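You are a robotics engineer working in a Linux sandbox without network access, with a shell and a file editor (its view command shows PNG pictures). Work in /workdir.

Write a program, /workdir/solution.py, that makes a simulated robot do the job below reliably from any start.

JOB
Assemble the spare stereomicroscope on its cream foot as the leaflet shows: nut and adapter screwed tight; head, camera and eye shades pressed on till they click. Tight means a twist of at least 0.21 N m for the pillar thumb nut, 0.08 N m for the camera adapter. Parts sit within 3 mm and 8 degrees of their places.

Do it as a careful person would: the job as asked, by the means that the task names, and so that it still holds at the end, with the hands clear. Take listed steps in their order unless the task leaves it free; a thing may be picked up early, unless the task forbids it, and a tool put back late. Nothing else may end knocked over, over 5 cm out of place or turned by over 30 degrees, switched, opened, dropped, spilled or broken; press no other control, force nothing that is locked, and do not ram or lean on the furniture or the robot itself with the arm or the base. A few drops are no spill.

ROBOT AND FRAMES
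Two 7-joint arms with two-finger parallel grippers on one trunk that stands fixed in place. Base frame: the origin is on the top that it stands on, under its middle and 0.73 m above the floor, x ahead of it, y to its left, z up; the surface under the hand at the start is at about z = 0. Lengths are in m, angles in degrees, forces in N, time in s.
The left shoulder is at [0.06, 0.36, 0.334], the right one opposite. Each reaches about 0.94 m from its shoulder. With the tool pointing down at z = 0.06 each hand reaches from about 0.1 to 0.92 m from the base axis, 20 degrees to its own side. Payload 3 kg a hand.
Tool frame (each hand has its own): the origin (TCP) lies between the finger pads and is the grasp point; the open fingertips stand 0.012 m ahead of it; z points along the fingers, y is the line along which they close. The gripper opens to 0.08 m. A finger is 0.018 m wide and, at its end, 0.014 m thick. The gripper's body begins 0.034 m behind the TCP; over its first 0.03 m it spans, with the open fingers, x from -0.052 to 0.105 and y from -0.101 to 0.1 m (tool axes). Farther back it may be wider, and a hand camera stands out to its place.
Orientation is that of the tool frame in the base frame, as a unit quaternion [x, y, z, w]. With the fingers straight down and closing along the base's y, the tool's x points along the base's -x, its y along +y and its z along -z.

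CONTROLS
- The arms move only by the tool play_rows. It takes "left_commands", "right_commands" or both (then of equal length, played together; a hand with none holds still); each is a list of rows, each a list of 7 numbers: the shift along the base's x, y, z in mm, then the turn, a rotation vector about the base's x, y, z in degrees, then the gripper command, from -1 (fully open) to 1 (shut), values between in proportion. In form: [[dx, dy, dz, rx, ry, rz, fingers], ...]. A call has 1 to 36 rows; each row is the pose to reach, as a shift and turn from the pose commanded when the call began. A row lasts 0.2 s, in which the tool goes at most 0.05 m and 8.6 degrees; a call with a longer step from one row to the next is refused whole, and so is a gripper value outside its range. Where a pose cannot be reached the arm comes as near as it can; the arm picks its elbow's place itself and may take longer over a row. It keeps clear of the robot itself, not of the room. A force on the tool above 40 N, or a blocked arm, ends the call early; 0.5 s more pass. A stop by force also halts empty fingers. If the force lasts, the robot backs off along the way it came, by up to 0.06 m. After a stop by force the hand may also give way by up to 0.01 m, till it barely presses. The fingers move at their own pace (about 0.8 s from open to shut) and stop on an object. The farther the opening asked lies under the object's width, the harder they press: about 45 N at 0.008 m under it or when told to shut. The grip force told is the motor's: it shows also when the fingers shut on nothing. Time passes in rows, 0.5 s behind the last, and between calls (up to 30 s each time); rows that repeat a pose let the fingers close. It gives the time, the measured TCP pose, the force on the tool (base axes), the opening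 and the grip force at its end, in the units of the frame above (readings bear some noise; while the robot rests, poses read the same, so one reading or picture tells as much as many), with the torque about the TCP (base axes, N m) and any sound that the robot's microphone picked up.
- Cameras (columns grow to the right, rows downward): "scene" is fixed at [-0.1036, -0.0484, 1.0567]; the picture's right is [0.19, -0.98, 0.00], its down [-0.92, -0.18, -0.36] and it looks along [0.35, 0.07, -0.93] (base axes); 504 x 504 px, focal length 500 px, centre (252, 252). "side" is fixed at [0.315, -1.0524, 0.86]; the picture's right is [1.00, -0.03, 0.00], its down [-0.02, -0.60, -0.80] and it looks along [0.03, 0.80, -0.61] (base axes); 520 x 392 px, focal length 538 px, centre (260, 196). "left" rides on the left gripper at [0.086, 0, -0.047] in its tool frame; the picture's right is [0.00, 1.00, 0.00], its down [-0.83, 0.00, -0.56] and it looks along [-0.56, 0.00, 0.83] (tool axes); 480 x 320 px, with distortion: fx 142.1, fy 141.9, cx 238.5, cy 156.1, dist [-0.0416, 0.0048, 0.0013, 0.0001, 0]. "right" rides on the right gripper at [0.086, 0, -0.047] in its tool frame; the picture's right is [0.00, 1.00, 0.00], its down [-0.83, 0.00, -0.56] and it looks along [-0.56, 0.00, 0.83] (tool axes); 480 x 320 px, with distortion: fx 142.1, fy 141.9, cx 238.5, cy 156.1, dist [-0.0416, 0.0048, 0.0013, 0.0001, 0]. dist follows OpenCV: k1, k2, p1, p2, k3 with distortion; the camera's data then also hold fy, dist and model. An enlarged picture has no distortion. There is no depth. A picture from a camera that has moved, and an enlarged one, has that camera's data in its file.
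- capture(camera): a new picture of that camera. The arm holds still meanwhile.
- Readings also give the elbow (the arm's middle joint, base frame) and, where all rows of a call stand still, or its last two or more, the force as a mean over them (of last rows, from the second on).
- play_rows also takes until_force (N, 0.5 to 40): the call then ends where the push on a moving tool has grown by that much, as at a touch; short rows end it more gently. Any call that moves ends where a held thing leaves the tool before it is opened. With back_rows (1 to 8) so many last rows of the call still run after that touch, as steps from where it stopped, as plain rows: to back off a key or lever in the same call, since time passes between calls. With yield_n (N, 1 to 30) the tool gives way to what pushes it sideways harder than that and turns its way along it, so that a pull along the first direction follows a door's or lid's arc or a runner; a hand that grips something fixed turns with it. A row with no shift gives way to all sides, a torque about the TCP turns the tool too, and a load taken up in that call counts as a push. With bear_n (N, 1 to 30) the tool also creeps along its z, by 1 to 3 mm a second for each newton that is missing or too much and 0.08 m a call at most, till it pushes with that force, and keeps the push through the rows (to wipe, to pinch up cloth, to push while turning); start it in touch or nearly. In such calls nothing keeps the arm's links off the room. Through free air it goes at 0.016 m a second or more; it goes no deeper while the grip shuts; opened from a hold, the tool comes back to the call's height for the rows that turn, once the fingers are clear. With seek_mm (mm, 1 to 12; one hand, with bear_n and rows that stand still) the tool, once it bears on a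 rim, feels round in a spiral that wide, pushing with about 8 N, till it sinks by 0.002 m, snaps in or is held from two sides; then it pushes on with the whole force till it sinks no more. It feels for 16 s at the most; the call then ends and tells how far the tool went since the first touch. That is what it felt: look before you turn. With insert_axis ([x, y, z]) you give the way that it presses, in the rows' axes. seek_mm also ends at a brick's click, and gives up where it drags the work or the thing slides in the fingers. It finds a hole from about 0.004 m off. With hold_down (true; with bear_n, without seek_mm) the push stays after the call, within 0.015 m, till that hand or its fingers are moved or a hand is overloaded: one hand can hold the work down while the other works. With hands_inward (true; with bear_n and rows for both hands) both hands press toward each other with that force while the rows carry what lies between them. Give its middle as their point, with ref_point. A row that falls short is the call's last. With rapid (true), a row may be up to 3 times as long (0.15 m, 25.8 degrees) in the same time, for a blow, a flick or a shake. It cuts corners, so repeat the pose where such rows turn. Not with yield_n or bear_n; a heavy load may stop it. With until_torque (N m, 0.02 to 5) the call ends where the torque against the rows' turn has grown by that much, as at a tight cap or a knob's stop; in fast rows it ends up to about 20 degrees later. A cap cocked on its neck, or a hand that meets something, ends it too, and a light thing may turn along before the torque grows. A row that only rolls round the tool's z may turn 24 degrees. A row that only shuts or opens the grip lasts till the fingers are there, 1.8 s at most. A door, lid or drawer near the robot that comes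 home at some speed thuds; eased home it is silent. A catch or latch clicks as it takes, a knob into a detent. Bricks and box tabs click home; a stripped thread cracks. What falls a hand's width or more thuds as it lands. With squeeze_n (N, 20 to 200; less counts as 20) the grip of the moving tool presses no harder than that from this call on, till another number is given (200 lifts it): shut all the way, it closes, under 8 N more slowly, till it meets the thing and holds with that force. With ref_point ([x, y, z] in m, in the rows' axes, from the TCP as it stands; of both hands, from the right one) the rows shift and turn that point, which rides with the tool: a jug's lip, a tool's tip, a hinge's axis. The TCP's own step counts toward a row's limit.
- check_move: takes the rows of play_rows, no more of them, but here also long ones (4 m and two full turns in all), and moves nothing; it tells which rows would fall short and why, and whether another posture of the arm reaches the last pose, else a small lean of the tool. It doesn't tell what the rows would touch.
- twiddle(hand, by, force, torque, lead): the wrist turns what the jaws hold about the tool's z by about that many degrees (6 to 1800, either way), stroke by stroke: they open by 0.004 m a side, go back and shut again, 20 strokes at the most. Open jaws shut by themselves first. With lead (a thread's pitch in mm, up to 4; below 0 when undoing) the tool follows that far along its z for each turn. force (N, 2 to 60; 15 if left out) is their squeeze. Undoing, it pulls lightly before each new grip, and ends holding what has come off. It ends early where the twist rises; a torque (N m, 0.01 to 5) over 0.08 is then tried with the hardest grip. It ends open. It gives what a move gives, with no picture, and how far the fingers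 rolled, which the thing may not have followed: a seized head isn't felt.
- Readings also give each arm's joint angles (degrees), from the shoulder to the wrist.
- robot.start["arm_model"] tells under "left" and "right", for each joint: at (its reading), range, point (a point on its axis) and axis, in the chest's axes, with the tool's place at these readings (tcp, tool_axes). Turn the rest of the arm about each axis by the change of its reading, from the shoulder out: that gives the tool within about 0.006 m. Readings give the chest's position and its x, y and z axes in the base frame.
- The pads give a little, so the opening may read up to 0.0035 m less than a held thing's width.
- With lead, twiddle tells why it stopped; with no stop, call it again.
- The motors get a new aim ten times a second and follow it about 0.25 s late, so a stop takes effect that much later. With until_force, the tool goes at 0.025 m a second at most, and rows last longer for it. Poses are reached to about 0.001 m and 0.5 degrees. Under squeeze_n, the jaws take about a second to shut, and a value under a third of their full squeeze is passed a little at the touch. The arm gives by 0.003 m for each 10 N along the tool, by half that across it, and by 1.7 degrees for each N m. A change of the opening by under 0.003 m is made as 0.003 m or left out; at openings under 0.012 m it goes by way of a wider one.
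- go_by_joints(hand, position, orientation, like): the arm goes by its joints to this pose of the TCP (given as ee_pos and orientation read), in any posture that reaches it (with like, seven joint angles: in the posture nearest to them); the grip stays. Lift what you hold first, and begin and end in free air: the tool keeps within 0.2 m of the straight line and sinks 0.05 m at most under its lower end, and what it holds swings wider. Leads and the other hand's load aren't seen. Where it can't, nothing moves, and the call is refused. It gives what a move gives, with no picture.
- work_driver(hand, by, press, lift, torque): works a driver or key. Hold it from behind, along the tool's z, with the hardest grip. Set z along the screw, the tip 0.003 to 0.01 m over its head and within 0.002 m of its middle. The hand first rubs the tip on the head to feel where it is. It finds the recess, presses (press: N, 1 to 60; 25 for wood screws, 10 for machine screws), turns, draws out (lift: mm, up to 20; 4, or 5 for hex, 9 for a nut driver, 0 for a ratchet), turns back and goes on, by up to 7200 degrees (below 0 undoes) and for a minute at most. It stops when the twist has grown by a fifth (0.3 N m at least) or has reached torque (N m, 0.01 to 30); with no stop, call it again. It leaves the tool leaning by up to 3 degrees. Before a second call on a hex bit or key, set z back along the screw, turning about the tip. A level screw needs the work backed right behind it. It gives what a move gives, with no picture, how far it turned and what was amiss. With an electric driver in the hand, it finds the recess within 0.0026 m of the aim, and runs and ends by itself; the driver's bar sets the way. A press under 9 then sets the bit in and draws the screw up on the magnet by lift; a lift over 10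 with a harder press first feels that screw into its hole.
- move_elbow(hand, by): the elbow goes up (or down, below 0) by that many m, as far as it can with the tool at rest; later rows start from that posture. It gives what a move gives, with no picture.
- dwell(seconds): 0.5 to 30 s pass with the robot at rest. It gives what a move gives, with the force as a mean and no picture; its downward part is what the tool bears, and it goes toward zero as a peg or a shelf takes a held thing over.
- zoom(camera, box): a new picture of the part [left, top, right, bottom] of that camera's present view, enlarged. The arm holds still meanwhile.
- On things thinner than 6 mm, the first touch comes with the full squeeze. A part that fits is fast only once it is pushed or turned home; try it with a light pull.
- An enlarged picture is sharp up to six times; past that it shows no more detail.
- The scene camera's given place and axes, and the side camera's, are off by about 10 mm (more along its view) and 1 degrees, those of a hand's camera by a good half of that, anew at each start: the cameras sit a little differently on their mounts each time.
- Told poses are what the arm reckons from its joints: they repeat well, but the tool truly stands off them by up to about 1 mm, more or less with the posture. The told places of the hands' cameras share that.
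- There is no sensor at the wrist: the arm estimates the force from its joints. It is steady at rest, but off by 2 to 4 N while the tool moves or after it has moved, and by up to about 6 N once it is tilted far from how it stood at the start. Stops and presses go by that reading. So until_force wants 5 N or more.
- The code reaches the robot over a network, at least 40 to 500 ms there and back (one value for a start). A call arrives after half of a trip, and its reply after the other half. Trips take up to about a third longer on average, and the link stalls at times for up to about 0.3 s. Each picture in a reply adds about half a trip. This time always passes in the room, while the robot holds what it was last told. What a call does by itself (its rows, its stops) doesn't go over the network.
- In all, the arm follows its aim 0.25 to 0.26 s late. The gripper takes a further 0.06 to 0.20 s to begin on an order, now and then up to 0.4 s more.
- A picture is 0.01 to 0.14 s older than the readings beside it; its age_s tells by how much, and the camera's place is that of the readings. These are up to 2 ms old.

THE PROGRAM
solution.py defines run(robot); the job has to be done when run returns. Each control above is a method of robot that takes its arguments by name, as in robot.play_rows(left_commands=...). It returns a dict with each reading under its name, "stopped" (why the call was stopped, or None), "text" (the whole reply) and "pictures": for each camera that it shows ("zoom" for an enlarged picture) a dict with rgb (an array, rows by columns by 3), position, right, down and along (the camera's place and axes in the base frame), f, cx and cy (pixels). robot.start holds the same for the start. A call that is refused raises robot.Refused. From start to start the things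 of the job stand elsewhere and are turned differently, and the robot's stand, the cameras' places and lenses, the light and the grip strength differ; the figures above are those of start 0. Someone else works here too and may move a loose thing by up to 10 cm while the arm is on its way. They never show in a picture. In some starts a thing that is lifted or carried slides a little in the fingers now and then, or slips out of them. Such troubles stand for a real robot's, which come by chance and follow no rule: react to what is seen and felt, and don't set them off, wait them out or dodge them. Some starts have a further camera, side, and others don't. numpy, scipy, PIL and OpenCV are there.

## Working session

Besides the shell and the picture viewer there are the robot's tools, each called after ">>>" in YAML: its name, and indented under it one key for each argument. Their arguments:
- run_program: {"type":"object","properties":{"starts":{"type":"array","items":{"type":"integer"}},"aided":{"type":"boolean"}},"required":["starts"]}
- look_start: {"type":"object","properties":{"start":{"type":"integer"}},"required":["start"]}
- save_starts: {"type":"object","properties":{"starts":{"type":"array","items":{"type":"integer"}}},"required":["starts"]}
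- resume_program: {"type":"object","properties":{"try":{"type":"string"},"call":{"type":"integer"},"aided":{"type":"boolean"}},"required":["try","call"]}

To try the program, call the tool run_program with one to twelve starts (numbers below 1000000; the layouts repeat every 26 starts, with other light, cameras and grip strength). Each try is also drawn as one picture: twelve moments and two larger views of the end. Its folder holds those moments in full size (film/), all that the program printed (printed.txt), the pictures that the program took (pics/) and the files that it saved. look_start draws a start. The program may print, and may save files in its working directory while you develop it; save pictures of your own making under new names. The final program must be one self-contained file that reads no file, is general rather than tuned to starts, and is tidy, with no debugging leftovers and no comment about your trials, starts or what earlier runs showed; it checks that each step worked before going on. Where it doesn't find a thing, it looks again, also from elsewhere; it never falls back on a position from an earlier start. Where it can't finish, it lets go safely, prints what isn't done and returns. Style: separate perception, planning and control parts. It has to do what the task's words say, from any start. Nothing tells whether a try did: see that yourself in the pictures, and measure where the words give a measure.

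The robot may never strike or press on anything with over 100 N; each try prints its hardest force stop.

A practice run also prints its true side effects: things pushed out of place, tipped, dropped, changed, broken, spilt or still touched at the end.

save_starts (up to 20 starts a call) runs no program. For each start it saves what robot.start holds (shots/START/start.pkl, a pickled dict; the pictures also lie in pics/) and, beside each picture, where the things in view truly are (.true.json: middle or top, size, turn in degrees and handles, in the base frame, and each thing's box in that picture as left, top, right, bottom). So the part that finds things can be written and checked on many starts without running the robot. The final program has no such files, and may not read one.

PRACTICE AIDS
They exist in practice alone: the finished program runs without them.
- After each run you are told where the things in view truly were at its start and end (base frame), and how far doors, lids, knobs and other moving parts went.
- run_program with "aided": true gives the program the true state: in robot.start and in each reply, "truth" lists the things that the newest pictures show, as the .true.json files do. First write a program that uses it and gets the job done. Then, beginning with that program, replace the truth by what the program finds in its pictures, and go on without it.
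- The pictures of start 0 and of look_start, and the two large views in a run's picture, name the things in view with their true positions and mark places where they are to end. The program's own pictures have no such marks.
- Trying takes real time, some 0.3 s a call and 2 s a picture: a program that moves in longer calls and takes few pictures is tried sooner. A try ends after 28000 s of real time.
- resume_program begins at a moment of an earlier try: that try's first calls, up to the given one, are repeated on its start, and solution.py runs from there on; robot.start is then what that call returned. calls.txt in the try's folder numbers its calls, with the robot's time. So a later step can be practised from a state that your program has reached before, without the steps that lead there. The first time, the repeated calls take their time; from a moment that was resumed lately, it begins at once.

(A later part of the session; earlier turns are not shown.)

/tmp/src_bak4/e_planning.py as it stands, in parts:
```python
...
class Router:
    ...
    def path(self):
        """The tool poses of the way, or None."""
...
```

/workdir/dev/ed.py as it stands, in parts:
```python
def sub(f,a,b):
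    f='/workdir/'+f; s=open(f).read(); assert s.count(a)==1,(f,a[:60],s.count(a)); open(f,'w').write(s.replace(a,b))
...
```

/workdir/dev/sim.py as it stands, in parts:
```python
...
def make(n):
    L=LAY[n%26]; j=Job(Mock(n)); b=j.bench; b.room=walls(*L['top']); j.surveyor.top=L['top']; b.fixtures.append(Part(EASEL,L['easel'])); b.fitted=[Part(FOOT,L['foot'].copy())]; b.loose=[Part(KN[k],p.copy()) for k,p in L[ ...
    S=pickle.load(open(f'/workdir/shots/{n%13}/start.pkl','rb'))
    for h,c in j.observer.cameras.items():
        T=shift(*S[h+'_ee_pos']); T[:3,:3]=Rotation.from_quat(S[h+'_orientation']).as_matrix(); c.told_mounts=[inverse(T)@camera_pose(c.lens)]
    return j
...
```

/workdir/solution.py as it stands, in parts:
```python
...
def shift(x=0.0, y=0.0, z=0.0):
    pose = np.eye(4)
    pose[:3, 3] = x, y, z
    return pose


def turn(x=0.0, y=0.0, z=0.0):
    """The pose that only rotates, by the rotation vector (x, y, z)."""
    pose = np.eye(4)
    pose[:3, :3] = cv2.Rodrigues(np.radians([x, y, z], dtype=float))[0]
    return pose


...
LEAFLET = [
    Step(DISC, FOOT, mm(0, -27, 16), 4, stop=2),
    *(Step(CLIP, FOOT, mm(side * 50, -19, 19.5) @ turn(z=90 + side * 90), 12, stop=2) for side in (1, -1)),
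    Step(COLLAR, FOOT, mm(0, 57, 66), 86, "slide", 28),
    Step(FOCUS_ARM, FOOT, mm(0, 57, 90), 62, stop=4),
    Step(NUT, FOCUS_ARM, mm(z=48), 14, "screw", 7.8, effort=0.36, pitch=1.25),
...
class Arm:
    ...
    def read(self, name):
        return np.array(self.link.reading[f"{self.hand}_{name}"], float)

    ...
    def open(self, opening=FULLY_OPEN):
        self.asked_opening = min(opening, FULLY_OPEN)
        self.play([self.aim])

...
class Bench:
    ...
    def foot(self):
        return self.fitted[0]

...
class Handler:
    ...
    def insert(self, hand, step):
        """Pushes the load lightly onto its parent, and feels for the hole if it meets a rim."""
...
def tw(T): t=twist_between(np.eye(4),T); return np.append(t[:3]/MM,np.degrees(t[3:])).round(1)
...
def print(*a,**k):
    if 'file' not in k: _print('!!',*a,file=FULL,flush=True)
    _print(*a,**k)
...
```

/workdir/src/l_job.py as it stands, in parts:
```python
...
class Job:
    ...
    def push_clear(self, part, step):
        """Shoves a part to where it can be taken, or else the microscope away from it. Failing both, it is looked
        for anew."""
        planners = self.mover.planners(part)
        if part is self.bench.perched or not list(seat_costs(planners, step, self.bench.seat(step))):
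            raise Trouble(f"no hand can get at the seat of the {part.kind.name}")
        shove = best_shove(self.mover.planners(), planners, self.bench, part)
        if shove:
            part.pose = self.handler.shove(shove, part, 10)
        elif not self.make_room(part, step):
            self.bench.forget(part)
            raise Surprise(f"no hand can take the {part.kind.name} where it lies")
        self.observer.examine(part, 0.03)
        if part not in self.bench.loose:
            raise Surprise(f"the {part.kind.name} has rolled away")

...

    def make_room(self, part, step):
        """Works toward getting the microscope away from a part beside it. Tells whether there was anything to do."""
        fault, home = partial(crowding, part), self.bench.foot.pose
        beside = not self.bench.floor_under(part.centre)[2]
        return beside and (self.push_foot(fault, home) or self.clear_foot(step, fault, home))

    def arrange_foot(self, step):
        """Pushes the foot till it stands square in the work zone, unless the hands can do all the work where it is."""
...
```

```bash
cd /workdir && cat src/j_observer.py
```

```text
# ======================================================================================
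# Perception: keeping the model of the bench up to date
# ======================================================================================

class Observer:
    """Measures single parts from close by."""

    # From where a part is examined, the best first: how much farther off than its size asks for, the slant and the
    # tool's lean.
    STANDPOINTS = (((0, 45, 12), (0.06, 30, 0)), ((0.12, 45, 12), (0.16, 25, 0)), ((0.24, 40, 5), (0.24, 20, -10)))

    def __init__(self, mover):
        self.mover, self.bench = mover, mover.bench
        self.cameras = {hand: HandCamera(arm) for hand, arm in mover.arms.items()}

    def look(self, hand, point, radius):
        """A view of the surroundings of a point, with the hands and what they hold as cover."""
        view, load = self.cameras[hand].look(point, radius), self.mover.loads[hand]
        if self.mover.steadying:
            arm = self.mover.arms[self.mover.steadying]
            view = view.behind(placed(hand_solids(arm.opening), arm.pose))
        return view.behind(placed(load.part.kind.solids, self.cameras[hand].tool_in(view) @ load.in_tool) if load else ())

    def find_load(self, hand):
        """Looks at a held part. It is where it was last seen, unless the view shows better that it has slid between
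        the pads. A long slide has to show more plainly than a short one."""
        camera, load = self.cameras[hand], self.mover.loads[hand]
        kind = load.part.kind
        view = camera.look(transform(camera.arm.pose @ load.in_tool, kind.centre), kind.radius + 0.012)
        tool = camera.tool_in(view)

        def merit(fit):
            length, angle = np.linalg.norm(twist_between(tool, fit.pose @ inverse(load.as_gripped)).reshape(2, 3), axis=1)
            return fit.support + 0.6 * view.colour_match(Part(kind, fit.pose)) - 12 * length - 0.17 * angle

        steady = relocate([view], Part(kind, tool @ load.in_tool), (0.5, 0.7, 0.5, 0.3, 0.7, 0.3), tool)
        slid = max((relocate([view], Part(kind, tool @ load.as_gripped), (3, 0.7, 3, 0.5, 6, 0.5), tool, reach,
                             range(-swing, swing + 1, 6), ((0, 0, 1), (1, 0, 0)))
                    for reach, swing in ((0, 0), (0.005, 6), (0.012, 24))), key=merit)
        load.in_tool = inverse(tool) @ (slid if merit(slid) > merit(steady) + 0.03 else steady).pose

    def among_others(self, views, parts):
        """The views with every other part nearby or overhead as cover."""
        def near(other):
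            x, y, z = other.centre - parts[0].centre
            return np.linalg.norm((x, y, min(z, 0))) < 0.16 + other.kind.radius

        cover = [solid for other in self.bench.parts(*parts) if near(other) for solid in other.solids]
        return [view.behind(cover) for view in views]

    def bears_out(self, view, part):
        return convincing(relocate([view], part, (0.7, 0.7, 0.7, 0.3, 0.3, 0.7)).support, view.colour_match(part))

    def find_loose(self, views, part, reach):
        """Finds a part on the table near where it was; raises Trouble if the newest view does not show it. Once an
        earlier view has shown its edges, its colours will do."""
        views = self.among_others(views, [part])
        swings = range(-12, 13, 4) if part.kind.period or abs(part.pose[2, 2]) < 0.9 else (0,)
        part.pose = relocate(views, part, (4, 4, 0.4, 0.2, 0.2, 4), None, reach, swings).pose
        if not (self.bears_out(views[-1], part) or len(views) > 1 and views[-1].colour_match(part) > 0.9):
            self.bench.forget(part)
            raise Surprise(f"the {part.kind.name} is not where it was")

    def views_round(self, part, reach):
        """Views of a part's place from three sides, as far as a free hand gets there."""
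        views, distance = [], 0.12 + 1.3 * part.kind.radius
        hands = [hand for hand in HANDS[::1 if part.centre[1] > 0 else -1] if not self.mover.loads[hand]]
        for hand in hands:
            for bearing in (-120, 0, 120) if len(views) < 2 else ():
                choices = ([self.cameras[hand].aimed(part.centre, distance + more, bearing + aside, *tilts)
                            for more, *tilts in standpoints for aside in (0, -25, 25)]
                           for standpoints in self.STANDPOINTS)
                if any(self.mover.visit(hand, poses) for poses in choices):
                    views.append(self.look(hand, part.centre, part.kind.radius + max(reach, 0.025)))
        return self.among_others(views, [part])

    def examine(self, part, reach):
        """Goes round a part that has turned up in a new place, to tell how it rests. Forgets it if it is not seen."""
        views = self.views_round(part, reach)
        part.pose = identify(views, part.kind, self.bench.floor_under(part.centre), reach) if views else None
        if part.pose is None or self.bench.inside_another(part):
            self.bench.forget(part)

    def find_assembly(self, view):
        """The foot, with what sits firmly on it, is where it was, unless the view shows better that it was pushed."""
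        self.bench.reseat()
        foot, firm = self.bench.foot, self.bench.fitted[:LEAFLET.index(HEAD_STEP) + 1]
        views, whole = self.among_others([view], firm), joined(firm, foot.pose)
        steady = relocate(views, whole, (1, 1, 0.3, 0.1, 0.1, 0.2), whole.pose)
        if steady.count < 60:
            return
        pushed = relocate(views, whole, (3, 3, 0.3, 0.1, 0.1, 2), whole.pose, 0.008, (-3, 0, 3))
        fit = pushed if pushed.support > steady.support + 0.08 else steady
        if fit.support < 0.2:
            raise Surprise("the microscope is not where it was")
        foot.pose = levelled(fit.pose)
        self.bench.reseat()

    def find_fitted(self, views, part, roughly):
        """Finds a fitted part within its play, and moves the parts fitted after it along. The head is taken to have
        turned far only if the views show that better."""
        play = 0.5 + 1.5 * self.bench.level(part.kind)
        tilt = 1.0 if part.kind is EYEPIECE else 0.25
        doubt = (min(play, 2), min(play, 2), 0.5, tilt, tilt, 2 if part.kind.period else 0.01)
        views, reach = self.among_others(views, [part]), play * MM if roughly and play > 2 else 0
        fit = relocate(views, part, doubt, part.pose, reach)
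        if part.kind is HEAD and roughly:
            turned = relocate(views, part, doubt, part.pose, reach, range(-24, 25, 4))
            fit = turned if turned.evidence > fit.evidence + 5 else fit
        self.bench.move_from(part, fit.pose @ inverse(part.pose))
        if part.kind is HEAD:
            self.bench.head_turn = wrap(heading(part.pose) - heading(self.bench.foot.pose))

    def find_seat(self, views, step, roughly):
        """Finds the part that takes this step's part, by way of the head if that carries it."""
        if self.bench.level(step.parent) > self.bench.level(HEAD):
            self.find_fitted(views, self.bench.find(HEAD), roughly)
            roughly = False
        self.find_fitted(views, self.bench.parent(step), roughly)

    def head_offset(self):
        """Goes to look at the microscope with each hand. Returns the head's pose relative to its place over the foot."""
        foot, head, offsets = self.bench.foot, self.bench.find(HEAD), []
        for (hand, camera), side in zip(self.cameras.items(), (-90, 90)):
            stations = [camera.aimed(head.centre, 0.22, side + aside, 22, 0) for aside in (0, -30, 30, -60, 60)]
            if self.mover.visit(hand, stations):
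                view = self.look(hand, head.centre - 0.06 * UP, 0.13)
                self.find_assembly(view)
                fit = relocate(self.among_others([view], [foot]), foot, (2, 2, 0.2, 0.03, 0.03, 1), foot.pose)
                foot.pose = levelled(fit.pose)
                self.bench.reseat()
                self.find_fitted([view], head, True)
                offsets.append(twist_between(self.bench.seat(HEAD_STEP), head.pose))
        if not offsets:
            raise Trouble("no hand can get a view of the head")
        return levelled(nudged(np.eye(4), np.mean(offsets, axis=0)))

    def find_on_seat(self, view, step):
        """Finds this step's part on its seat or on the way in; raises Trouble if the view does not show it there."""
        part = self.bench.perched = self.bench.perched or Part(step.kind, self.bench.seat(step))
        if step.kind is not HEAD:
            self.find_seat([view], step, True)
        seat = self.bench.seat(step)
        view, = self.among_others([view], [part])
        swings = range(-40, 41, 5) if step.kind in (CLIP, HEAD) else (0,)
        poses = [seat @ mm(z=height) @ turn(z=swing) for height in range(0, int(step.entry) + 4, 2) for swing in swings]
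        part.pose = search(view, step.kind.solids, poses, 1.5 * MM, seat[:3, :2].T).pose
        part.pose = relocate([view], part, (0.8, 0.8, 3, 1.5, 1.5, 3 if step.kind.period else 0.01), part.pose).pose
        if not self.bears_out(view, part):
            self.bench.perched = None
            raise Surprise(f"the {step.kind.name} is not to be seen on its seat")


# From where the table is scanned: the hand, its camera's place, the tool's lean and two corners of what it covers.
STATIONS = (("left", (0.36, 0.36, 0.55), -13, (0.0, 0.0), (0.85, 0.85)),
            ("left", (0.2, 0.5, 0.55), -16, (-0.08, 0.38), (0.3, 0.85)),
            ("left", (0.26, 0.14, 0.55), -16, (-0.08, -0.25), (0.7, 0.6)),
            ("right", (0.36, -0.36, 0.55), -13, (0.0, -0.62), (0.85, 0.1)),
            ("right", (0.2, -0.5, 0.55), -16, (-0.08, -0.62), (0.3, -0.38)),
            ("right", (0.26, -0.12, 0.55), -16, (-0.08, -0.55), (0.7, 0.3)))
OTHER_PLACES = ((0, 0, 0), (0.12, -0.05, 0), (-0.03, -0.1, 0.03))

# From where the foot is seen for calibration: bearing, slant, the tool's lean and distance.
FOOT_VIEWS = ((0, 25, 0, 0.28), (-70, 45, 5, 0.27), (-140, 25, 0, 0.28),
              (180, 40, 15, 0.25), (140, 25, 0, 0.22), (70, 45, 5, 0.27))


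def walls(low, high):
    """The walls behind and left of the top. What lies right of the part that was seen is taken to be in use, and
    no arm is to reach round the back of the camera's pole."""
    back, left = np.subtract(high, 8 * MM)
    return [box((back, -2, 0), (2, 2, 2)), box((-1, left, 0), (2, 2, 2)),
            box((-1, -0.01, 0), (-0.15, 0.01, 2)), box((-0.15, -0.01, 0), (-0.05, 0.01, 0.5)),
            box((-1, -2, 0), (2, low[1], 0.3 if low[1] < -0.59 else 2))]


def unseen(height):
    return box((0.12, -1, 0), (1, 1, height))


class Surveyor:
    """Finds out what is on the bench, at first and whenever a part has gone astray."""

    def __init__(self, mover, observer):
        self.mover, self.bench, self.observer, self.cameras = mover, mover.bench, observer, observer.cameras
        self.top, self.places = None, itertools.cycle(OTHER_PLACES)

    def scan(self, stations=STATIONS, offset=(0, 0, 0)):
        """Pairs of a hand and its sheet, one for each station that an empty hand can reach."""
        sheets = []
        for hand, eye, lean, low, high in stations:
            camera = self.cameras[hand]
            if not self.mover.loads[hand] and self.mover.visit(hand, [camera.aimed(np.add(eye, offset), 0, 0, 0, lean)]):
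                links = [solid for arm in self.mover.arms.values() for solid in arm_solids(arm.kinematics, arm.posture)]
                sheets.append((hand, camera.scan(low, high, [link for link in links if link.at[2, 3] < eye[2] - 0.1])))
        return sheets

    def overviews(self, sheets):
        return [self.cameras[hand].overview(sheet) for hand, sheet in sheets]

    def find_easel(self, views, spot, reach, turns):
        finder = Finder(views, [Part(STAND, np.eye(4))] + self.bench.fitted, self.top)
        merit, pose = finder.locate(EASEL, np.eye(4), spot, reach, turns)
        if merit > 0:
            self.bench.fixtures[1:] = [Part(EASEL, pose)]

    def find_foot(self, views):
        """The foot in the view that shows it best, or None. Before calibration the views do not agree."""
        found = [candidate for view in views for finder in [Finder([view], self.bench.fixtures, self.top)]
                 for spot, radius in finder.blobs() for candidate in finder.candidates([FOOT], spot, radius, False)
                 if finder.in_sight(candidate[1])]
        return max(found, key=lambda candidate: candidate[0], default=(0, None))[1]

    def follow_microscope(self, views, least):
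        """Looks for the foot, with all that is on it, within a shove of where it was. Tells whether it has moved by
        more than `least`."""
        self.bench.reseat()
        foot = self.bench.foot
        whole, turns = joined(self.bench.fitted, foot.pose), heading(foot.pose) + np.arange(-42, 43, 7)
        finder = Finder(views, self.bench.fixtures, self.top)
        merit, pose = finder.locate(whole.kind, np.eye(4), foot.pose[:2, 3], 0.12, turns)
        change, ends = levelled(pose) @ inverse(foot.pose), [foot.pose @ mm(y=y) for y in (-80, 80)]
        moved = merit > 0.15 and max(gap(change @ end, end) for end in ends) > least
        if moved:
            self.bench.move_from(foot, change)
        return moved

    def measure_foot(self):
        """Looks where a shove has left the foot."""
        if not self.follow_microscope(self.overviews(self.scan(STATIONS[2::3])), 0):
            raise Surprise("the microscope is not where it was pushed")

    def sight_foot(self, hand, bearing, slant, lean, distance, roughly):
        """The view and the fit of the foot from one side; None if the hand cannot get there."""
        camera, foot = self.cameras[hand], self.bench.foot
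        if not self.mover.visit(hand, [camera.aimed(foot.centre - 0.03 * UP, distance + more, bearing + aside, slant, lean)
                                       for more in (0, 0.05) for aside in (0, -20, 20)]):
            return None
        view = camera.look(foot.centre - 0.02 * UP, 0.12)
        depths, swings = (range(-18, 19, 9), range(-4, 5, 2)) if roughly else ((-6, 0, 6), (0,))
        poses = [along(foot.pose @ turn(z=swing), view.pose[:3, 2], depth * MM) for depth in depths for swing in swings]
        fit = refine([view], FOOT.solids, search(view, FOOT.solids, poses, 0.025).pose, (8, 8, 15, 2, 2, 2))
        return view, refine([view], FOOT.solids, fit.pose, (8, 8, 15, 2, 2, 2))

    def calibrate(self, hand):
        """Calibrates a camera on the foot. Tells whether the foot stayed in one place meanwhile."""
        camera, sightings = self.cameras[hand], []
        middle = [station for station in STATIONS if station[0] == hand][-1]
        for side in FOOT_VIEWS:
            view, fit = self.sight_foot(hand, *side, not sightings) or (None, None)
            if fit and fit.support > 0.3:
                sightings.append(camera.sighting(view, fit))
                if camera.calibrate(sightings, self.bench.foot) > 5 * MM:
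                    camera.calibrate(sightings[-1:], self.bench.foot)
                    return False
            elif fit and self.follow_microscope(self.overviews(self.scan([middle])), 0.02):
                return False
        if len(sightings) < 3:
            raise Trouble(f"the {hand} camera did not see the foot from enough sides")
        return True

    def first_look(self):
        """Scans the table till the foot is found. Where no wall has been seen yet, the arms go no farther out than
        they stood. Returns the sheets and the foot."""
        low, high = self.mover.room_taken()
        sheets, views = [], []
        for offset in OTHER_PLACES:
            for station in STATIONS:
                self.bench.room = [unseen(0.3)] + walls(low, np.maximum(high, (0.7, 0)))
                for hand, sheet in self.scan([station], offset):
                    sheets.append((hand, sheet))
                    views.append(self.cameras[hand].overview(sheet))
                    self.top = bench_top(views)
                    low, high = np.minimum(low, self.top[0]), np.maximum(high, self.top[1])
            if views:
                self.find_easel(views, (self.top[1, 0] - 0.21, 0.05), 0.3, np.arange(-24, 25, 6))
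                foot = self.find_foot(views)
                if foot:
                    return sheets, foot
        raise Trouble("the microscope's foot is not to be seen")

    def explore(self):
        """Finds the walls, the leaflet and the foot, calibrates the cameras on the foot, and finds the parts."""
        self.bench.fitted = []
        sheets, foot = self.first_look()
        self.bench.fitted, first_place = [foot], foot.pose
        self.bench.room = [unseen(0.14)] + walls(*self.top)
        for hand in reversed(HANDS):
            if not any(self.calibrate(hand) for _ in range(4)):
                raise Trouble("the microscope's foot does not stay in one place")
        views = self.overviews(self.scan() if gap(foot.pose, first_place) > 0.025 else sheets)
        self.top = bench_top(views)
        for easel in self.bench.fixtures[1:]:
            self.find_easel(views, easel.pose[:2, 3], 0.05, heading(easel.pose) + np.arange(-8, 9, 4))
        self.bench.room = walls(*self.top)
        self.bench.loose = Finder(views, self.bench.parts(), self.top).gather(self.missing())

    def known(self):
        return self.bench.parts() + [load.part for load in self.mover.loads.values() if load]

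    def missing(self):
        """The kinds of the parts whose places are not known."""
        return list((Counter(step.kind for step in LEAFLET) - Counter(part.kind for part in self.known())).elements())

    def try_spot(self, kind, spot):
        """Takes a close look at a spot, if a part of this kind is still missing."""
        if kind in self.missing():
            self.bench.loose.append(Part(kind, shift(*self.bench.floor_under(np.append(spot, 0))) @ kind.usual_rest))
            self.observer.examine(self.bench.loose[-1], 0.025)

    def search_foot(self, views, kind):
        """Looks for a part on the foot's top and close round it."""
        foot = self.bench.foot
        pillar = Part(Kind("pillar", FOOT.solids[3:]), foot.pose)
        finder = Finder(views, self.bench.parts(foot) + [pillar], self.top)
        for height, reach in ((FOOT_SIZE[2], 0.08), (0, 0.12)):
            merit, pose = max((finder.locate(kind, shift(z=height) @ rest, foot.pose[:2, 3], reach) for rest in kind.rests),
                              key=lambda fit: fit[0])
            if merit > 0:
                self.try_spot(kind, transform(pose, kind.centre)[:2])

    def update(self, views):
        """Forgets the parts that the views show to be gone, and looks for all that are missing."""
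        finder = Finder(views, self.bench.fixtures + self.bench.fitted, self.top)
        self.bench.loose = [part for part in self.bench.loose if not finder.in_sight(part) or finder.confirms(part)]
        finder.note(self.bench.loose)
        found = finder.gather(self.missing(), any_rest=True)
        self.bench.loose += found
        for part in found:
            self.observer.examine(part, 0.012)
        for kind in dict.fromkeys(self.missing()):
            for spot in finder.leftovers(kind)[:3]:
                self.try_spot(kind, spot)
            if kind in self.missing():
                self.search_foot(views, kind)

    def review(self):
        """Scans the table again, each time from other places."""
        views = self.overviews(self.scan(offset=next(self.places)))
        if views:
            self.follow_microscope(views, 6 * MM)
            self.update(views)
```

```bash
cd /workdir && cat src/i_mover.py src/h_eyes.py; sed -n 1,30p src/a_geometry.py
```

```text
# ======================================================================================
# Control: taking the arms through the room
# ======================================================================================

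@dataclass
class Load:
    part: Part
    grip: Grip
    as_gripped: np.ndarray  # the part's pose in the tool frame when it was taken
    in_tool: np.ndarray     # and when it was last seen
    place: Approach         # where it is to go
    failures: int = 0


def other_hand(hand):
    return HANDS[1 - HANDS.index(hand)]


class Mover:
    """Routes one arm at a time through free air. The other one is parked first, unless it is steadying the work."""

    def __init__(self, link, bench):
        self.link, self.bench = link, bench
        self.arms = {hand: Arm(link, hand) for hand in HANDS}
        self.loads = dict.fromkeys(HANDS)
        self.exits = dict.fromkeys(HANDS)       # for a hand in a dock, the pose from which it went in
        self.steadying = None

    def lift_hands(self):
        for arm in self.arms.values():
            arm.move(shift(-0.04, 0, 0.14) @ arm.aim)

    def room_taken(self):
        """The lowest and the highest corner of a ground plan that holds both arms as they stand, with a margin."""
        balls = np.vstack([arm_balls(arm.kinematics, arm.posture, arm.opening) for arm in self.arms.values()])
        places, radii = balls[:, :2], balls[:, 3:] + Router.MARGIN
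        return (places - radii).min(axis=0), (places + radii).max(axis=0)

    def planner(self, hand, *without, other_posture=None):
        """A planner for one arm. Unless told otherwise, the other one is taken to be parked if it need not stay."""
        other = self.arms[other_hand(hand)]
        if other_posture is None:
            other_posture = other.posture if other.hand == self.steadying else PARKED
        balls = arm_balls(other.kinematics, other_posture, other.opening)
        balls[np.flatnonzero(LINK_OF_BALL == 0), 3] += SHOULDER_BERTH
        posts = [post(x, y, r, z - r, z + r) for x, y, z, r in balls]
        return Planner(self.arms[hand].kinematics, self.bench.blocks(*without) + posts)

    def planners(self, *without):
        return {hand: self.planner(hand, *without) for hand in HANDS if hand != self.steadying}

    def without_loose_parts(self):
        """A mover to plan with, on a copy of the bench that is cleared of its loose parts."""
        mover = copy.copy(self)
        mover.bench = replace(self.bench, fitted=list(self.bench.fitted), loose=[], perched=None)
        return mover

    def balls(self, hand):
        arm, load = self.arms[hand], self.loads[hand]
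        balls = hand_balls(max(arm.opening, arm.asked_opening))
        if load is None:
            return balls
        hull = transform(load.in_tool, load.part.kind.outline)
        return np.vstack([balls, np.column_stack([hull, np.full(len(hull), 3 * MM)])])

    def route(self, hand, posture):
        """Takes an arm to a posture. Tells whether there was a free way."""
        arm = self.arms[hand]
        planner = self.planner(hand, other_posture=self.arms[other_hand(hand)].posture)
        stages = Router(planner, arm.posture, posture, self.balls(hand)).way()
        for path, end in stages or ():
            arm.follow(path)
            arm.take_posture(end)
        return bool(stages)

    def park(self, hand):
        arm = self.arms[hand]
        if gap(arm.pose, arm.kinematics.tool(PARKED)) > 0.03 and not self.route(hand, PARKED):
            raise Trouble(f"the {hand} arm has no free way to its parking place")

    def make_room(self, hand):
        if other_hand(hand) != self.steadying:
            self.park(other_hand(hand))

    def arrive(self, hand, approach):
        """Takes a hand to the far end of a dock."""
        self.make_room(hand)
        if not self.route(hand, approach.posture):
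            raise Trouble(f"the {hand} arm has no free way")
        self.exits[hand] = self.arms[hand].aim

    def withdraw(self, hand):
        """Takes a hand straight out of its dock, slowly at first and without turning it."""
        arm, exit = self.arms[hand], self.exits[hand]
        if exit is not None:
            end = arm.aim.copy()
            end[:3, 3] = exit[:3, 3]
            near = blend(arm.aim, end, min(0.03 / max(gap(arm.aim, end), 1e-6), 1))
            arm.follow(fine_path([arm.aim, near], 0.008)[1:] + fine_path([near, end])[1:])
            self.exits[hand] = None

    def visit(self, hand, poses):
        """Goes to the least awkward of some tool poses in free air, without swinging the arm round to the back.
        Tells whether one could be reached."""
        self.make_room(hand)
        planner, now, options = self.planner(hand), self.arms[hand].posture, []
        for pose in poses:
            if planner.hand_clearance(pose, self.balls(hand)) > 0.025:
                cost, postures = planner.best_run([pose])
                if cost < 6 and abs(postures[0][0]) < 115:
                    options.append((cost + np.abs(postures[0] - now).max() / 200, postures[0]))
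        return any(self.route(hand, posture) for _, posture in sorted(options, key=lambda o: o[0])[:3])


# ======================================================================================
# Perception: the hand cameras
# ======================================================================================

PALM = rod("robot", 1, -100, -34, core=(29, 100))
PAD = rod("robot", 1, -11, 12.5, core=(9, 6.3))
KNUCKLE = rod("robot", 1, -36, -9, core=(10, 13))


def hand_solids(opening):
    return [PALM] + [solid.moved(shift(y=side * (opening / 2 + offset)))
                     for side in (1, -1) for solid, offset in ((PAD, 7 * MM), (KNUCKLE, 20 * MM))]


@dataclass
class Sheet:
    """A stitched picture of the table, the camera's pose as it was told, and what of the robot was in the way."""
    picture: dict
    told: np.ndarray
    cover: list


@dataclass
class Sighting:
    """The camera's pose as it was told, the foot's pose in the camera's frame, and how much that counts."""
    told: np.ndarray
    seen: np.ndarray
    weight: np.ndarray


class HandCamera:
    """Takes enlarged pictures, and corrects the pose that is told with them by what calibration found."""
    POSE_SPREAD = np.array([0.3 * MM] * 3 + [np.radians(0.08)] * 3)
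    MOUNT_SPREAD = np.array([6 * MM, 6 * MM, 10 * MM] + [np.radians(0.8)] * 3)

    def __init__(self, arm):
        self.arm = arm
        self.lens = arm.link.robot.start["pictures"][arm.hand]
        self.told_mounts = [inverse(arm.pose) @ camera_pose(self.lens)]
        self.size = np.array(self.lens["rgb"].shape[1::-1])
        self.correction, self.wood = np.eye(4), None

    @property
    def mount(self):
        """The camera's pose in the tool frame."""
        first = self.told_mounts[0]
        return nudged(first, np.mean([twist_between(first, m) for m in self.told_mounts], axis=0)) @ self.correction

    def pixels_of(self, points):
        """Where points fall in the camera's present, distorted picture, and how far ahead of it they lie."""
        local = transform(inverse(self.arm.pose @ self.mount), points)
        flat = local[..., :2] / np.maximum(local[..., 2:], 1e-3)
        square = np.minimum((flat ** 2).sum(axis=-1, keepdims=True), 4.0)
        bend = 1 + self.lens["dist"][0] * square + self.lens["dist"][1] * square ** 2
        return (self.lens["cx"], self.lens["cy"]) + self.lens["f"] * bend * flat, local[..., 2]

    def box_at(self, middle, share):
        """The box round a pixel that takes this share of the picture's width."""
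        half = np.clip(share, 1 / 6, 1) * self.size / 2
        middle = np.clip(middle, half, self.size - half)
        return [int(round(edge)) for edge in (*middle - half, *middle + half)]

    def box_round(self, point, radius):
        middle, depth = self.pixels_of(point)
        distance = np.linalg.norm(point - (self.arm.pose @ self.mount)[:3, 3])
        return self.box_at(middle, 2 * radius * self.lens["f"] * distance / max(depth, 0.01) ** 2 / self.size[1])

    def zoom(self, box):
        picture = self.arm.link.call("zoom", camera=self.arm.hand, box=box)["pictures"]["zoom"]
        self.told_mounts.append(inverse(self.arm.pose) @ camera_pose(picture))
        return picture

    def scan(self, low, high, cover):
        """A sheet of a rectangle of the table, as far as the camera sees it past the fingers."""
        spots = np.array([(x, y, 0) for x in np.arange(low[0], high[0], 0.02) for y in np.arange(low[1], high[1], 0.02)])
        pixels, depths = self.pixels_of(spots)
        pixels = pixels[(depths > 0) & ((pixels > 0) & (pixels < self.size * (1, 0.64))).all(axis=1)]
        share = 0.27
        stride = 0.92 * share * self.size
        cells, counts = np.unique((pixels - pixels.min(axis=0)) // stride, axis=0, return_counts=True)
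        tiles = [self.zoom(self.box_at(pixels.min(axis=0) + (cell + 0.5) * stride, share)) for cell in cells[counts > 12]]
        picture = stitched(tiles, low, high)
        self.wood = wood_tone(picture)
        return Sheet(picture, camera_pose(tiles[0]), cover + placed(hand_solids(self.arm.opening), self.arm.pose))

    def overview(self, sheet):
        pose = sheet.told @ self.correction @ inverse(sheet.told) @ camera_pose(sheet.picture)
        return View(sheet.picture, pose, sheet.cover, wood_tone(sheet.picture))

    def look(self, point, radius):
        picture = self.zoom(self.box_round(point, radius))
        view = View(picture, camera_pose(picture) @ self.correction, wood=self.wood)
        return view.behind(placed(hand_solids(self.arm.opening), self.tool_in(view)))

    def tool_in(self, view):
        return view.pose @ inverse(self.mount)

    def aimed(self, point, distance, bearing, slant, lean):
        """The tool pose from which the camera sees a point from `slant` off the vertical, with the tool at `lean`."""
        pose = turn(z=bearing) @ turn(y=-lean) @ FINGERS_DOWN
        back = (turn(z=bearing) @ turn(y=-slant))[:3, 2]
        pose[:3, 3] = point + distance * back - (pose @ self.mount)[:3, 3]
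        return pose

    def calibrate(self, sightings, foot):
        """Finds the correction under which all the sightings put the foot in one place on the table.
        Returns how far the worst of them stays beside that place."""
        def unpack(x):
            return nudged(np.eye(4), x[:6]), foot.pose @ shift(*x[6:8]) @ turn(z=np.degrees(x[8]))

        def misses(x):
            correction, place = unpack(x)
            return np.concatenate([s.weight @ twist_between(s.told @ correction @ s.seen, place) for s in sightings]
                                  + [x[:6] / self.MOUNT_SPREAD])

        self.correction, foot.pose = unpack(least_squares(misses, np.zeros(9), loss="soft_l1", x_scale=0.01).x)
        return max(gap(levelled(s.told @ self.correction @ s.seen), foot.pose) for s in sightings)

    def sighting(self, view, fit):
        spread = np.linalg.inv(fit.information + np.eye(6)) + np.diag(self.POSE_SPREAD ** 2)
        return Sighting(view.pose @ inverse(self.correction), inverse(view.pose) @ fit.pose,
                        np.linalg.cholesky(np.linalg.inv(spread)).T)


"""Assembles the stereomicroscope on its foot, in the leaflet's order.

Perception fits solid models of the parts to the hand cameras' pictures. Planning chooses hands, grips and routes
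among what was found. Control plays them, and checks each step by look, feel and sound before the job goes on.
"""
import copy
import itertools
from collections import Counter
from contextlib import suppress
from dataclasses import dataclass, field, replace
from functools import cache, cached_property, partial, reduce

import cv2
import numpy as np
from scipy.optimize import least_squares
from scipy.spatial import ConvexHull
from scipy.spatial.transform import Rotation

MM = 1e-3
HANDS = ("left", "right")


class Trouble(Exception):
    """A step did not go as planned; the message says what was seen or felt."""


class Surprise(Trouble):
    """A trouble which shows that the things on the bench are not all where they were thought to be."""
```

```bash
cd /workdir && export OMP_NUM_THREADS=1 OPENBLAS_NUM_THREADS=1 && python3 - <<'EOF'
import sys; sys.path.insert(0,'dev')
from ed import *
sub('src/l_job.py','elif not self.make_room(part, step):','elif not self.give_way(part, step):')
sub('src/l_job.py','def make_room(self, part, step):','def give_way(self, part, step):')
EOF
cat >> dev/t_g.py <<'EOF'
if A==['turn']:
    for n,f in ((4,(.27,-.023,-62)),(3,(.30,.07,-115))):
        j=make(n); b=j.bench; b.foot.pose=shift(*f[:2])@turn(z=f[2]); OUT.clear(); t=time.time(); j.arrange_foot(LEAFLET[0]); print(n,OUT,tw(b.foot.pose),round(time.time()-t))
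EOF
timeout 300 python3 dev/t_g.py turn; ./mk.sh; awk 'length>124{print FILENAME": "FNR}' solution.py; python3 -m pyflakes solution.py 2>&1 | head; python3 -c "
import ast;ast.parse(open('solution.py').read())"; wc -l solution.py; grep -n "pickle\|open(\|debug\|TODO" solution.py | grep -v "def open\|\.open(" ; cp solution.py /tmp/final_v4.py
```

```text
4 ['SHOVEr0', 'SHOVEl0', 'SHOVEl0', 'focusL1r', 'SHOVEr0'] [319.9  19.3   0.    0.    0.  -90. ] 9
3 ['SHOVEr0'] [330.2  61.9   0.    0.    0.  -95. ] 1
python3.13: No module named pyflakes
3032 solution.py
```

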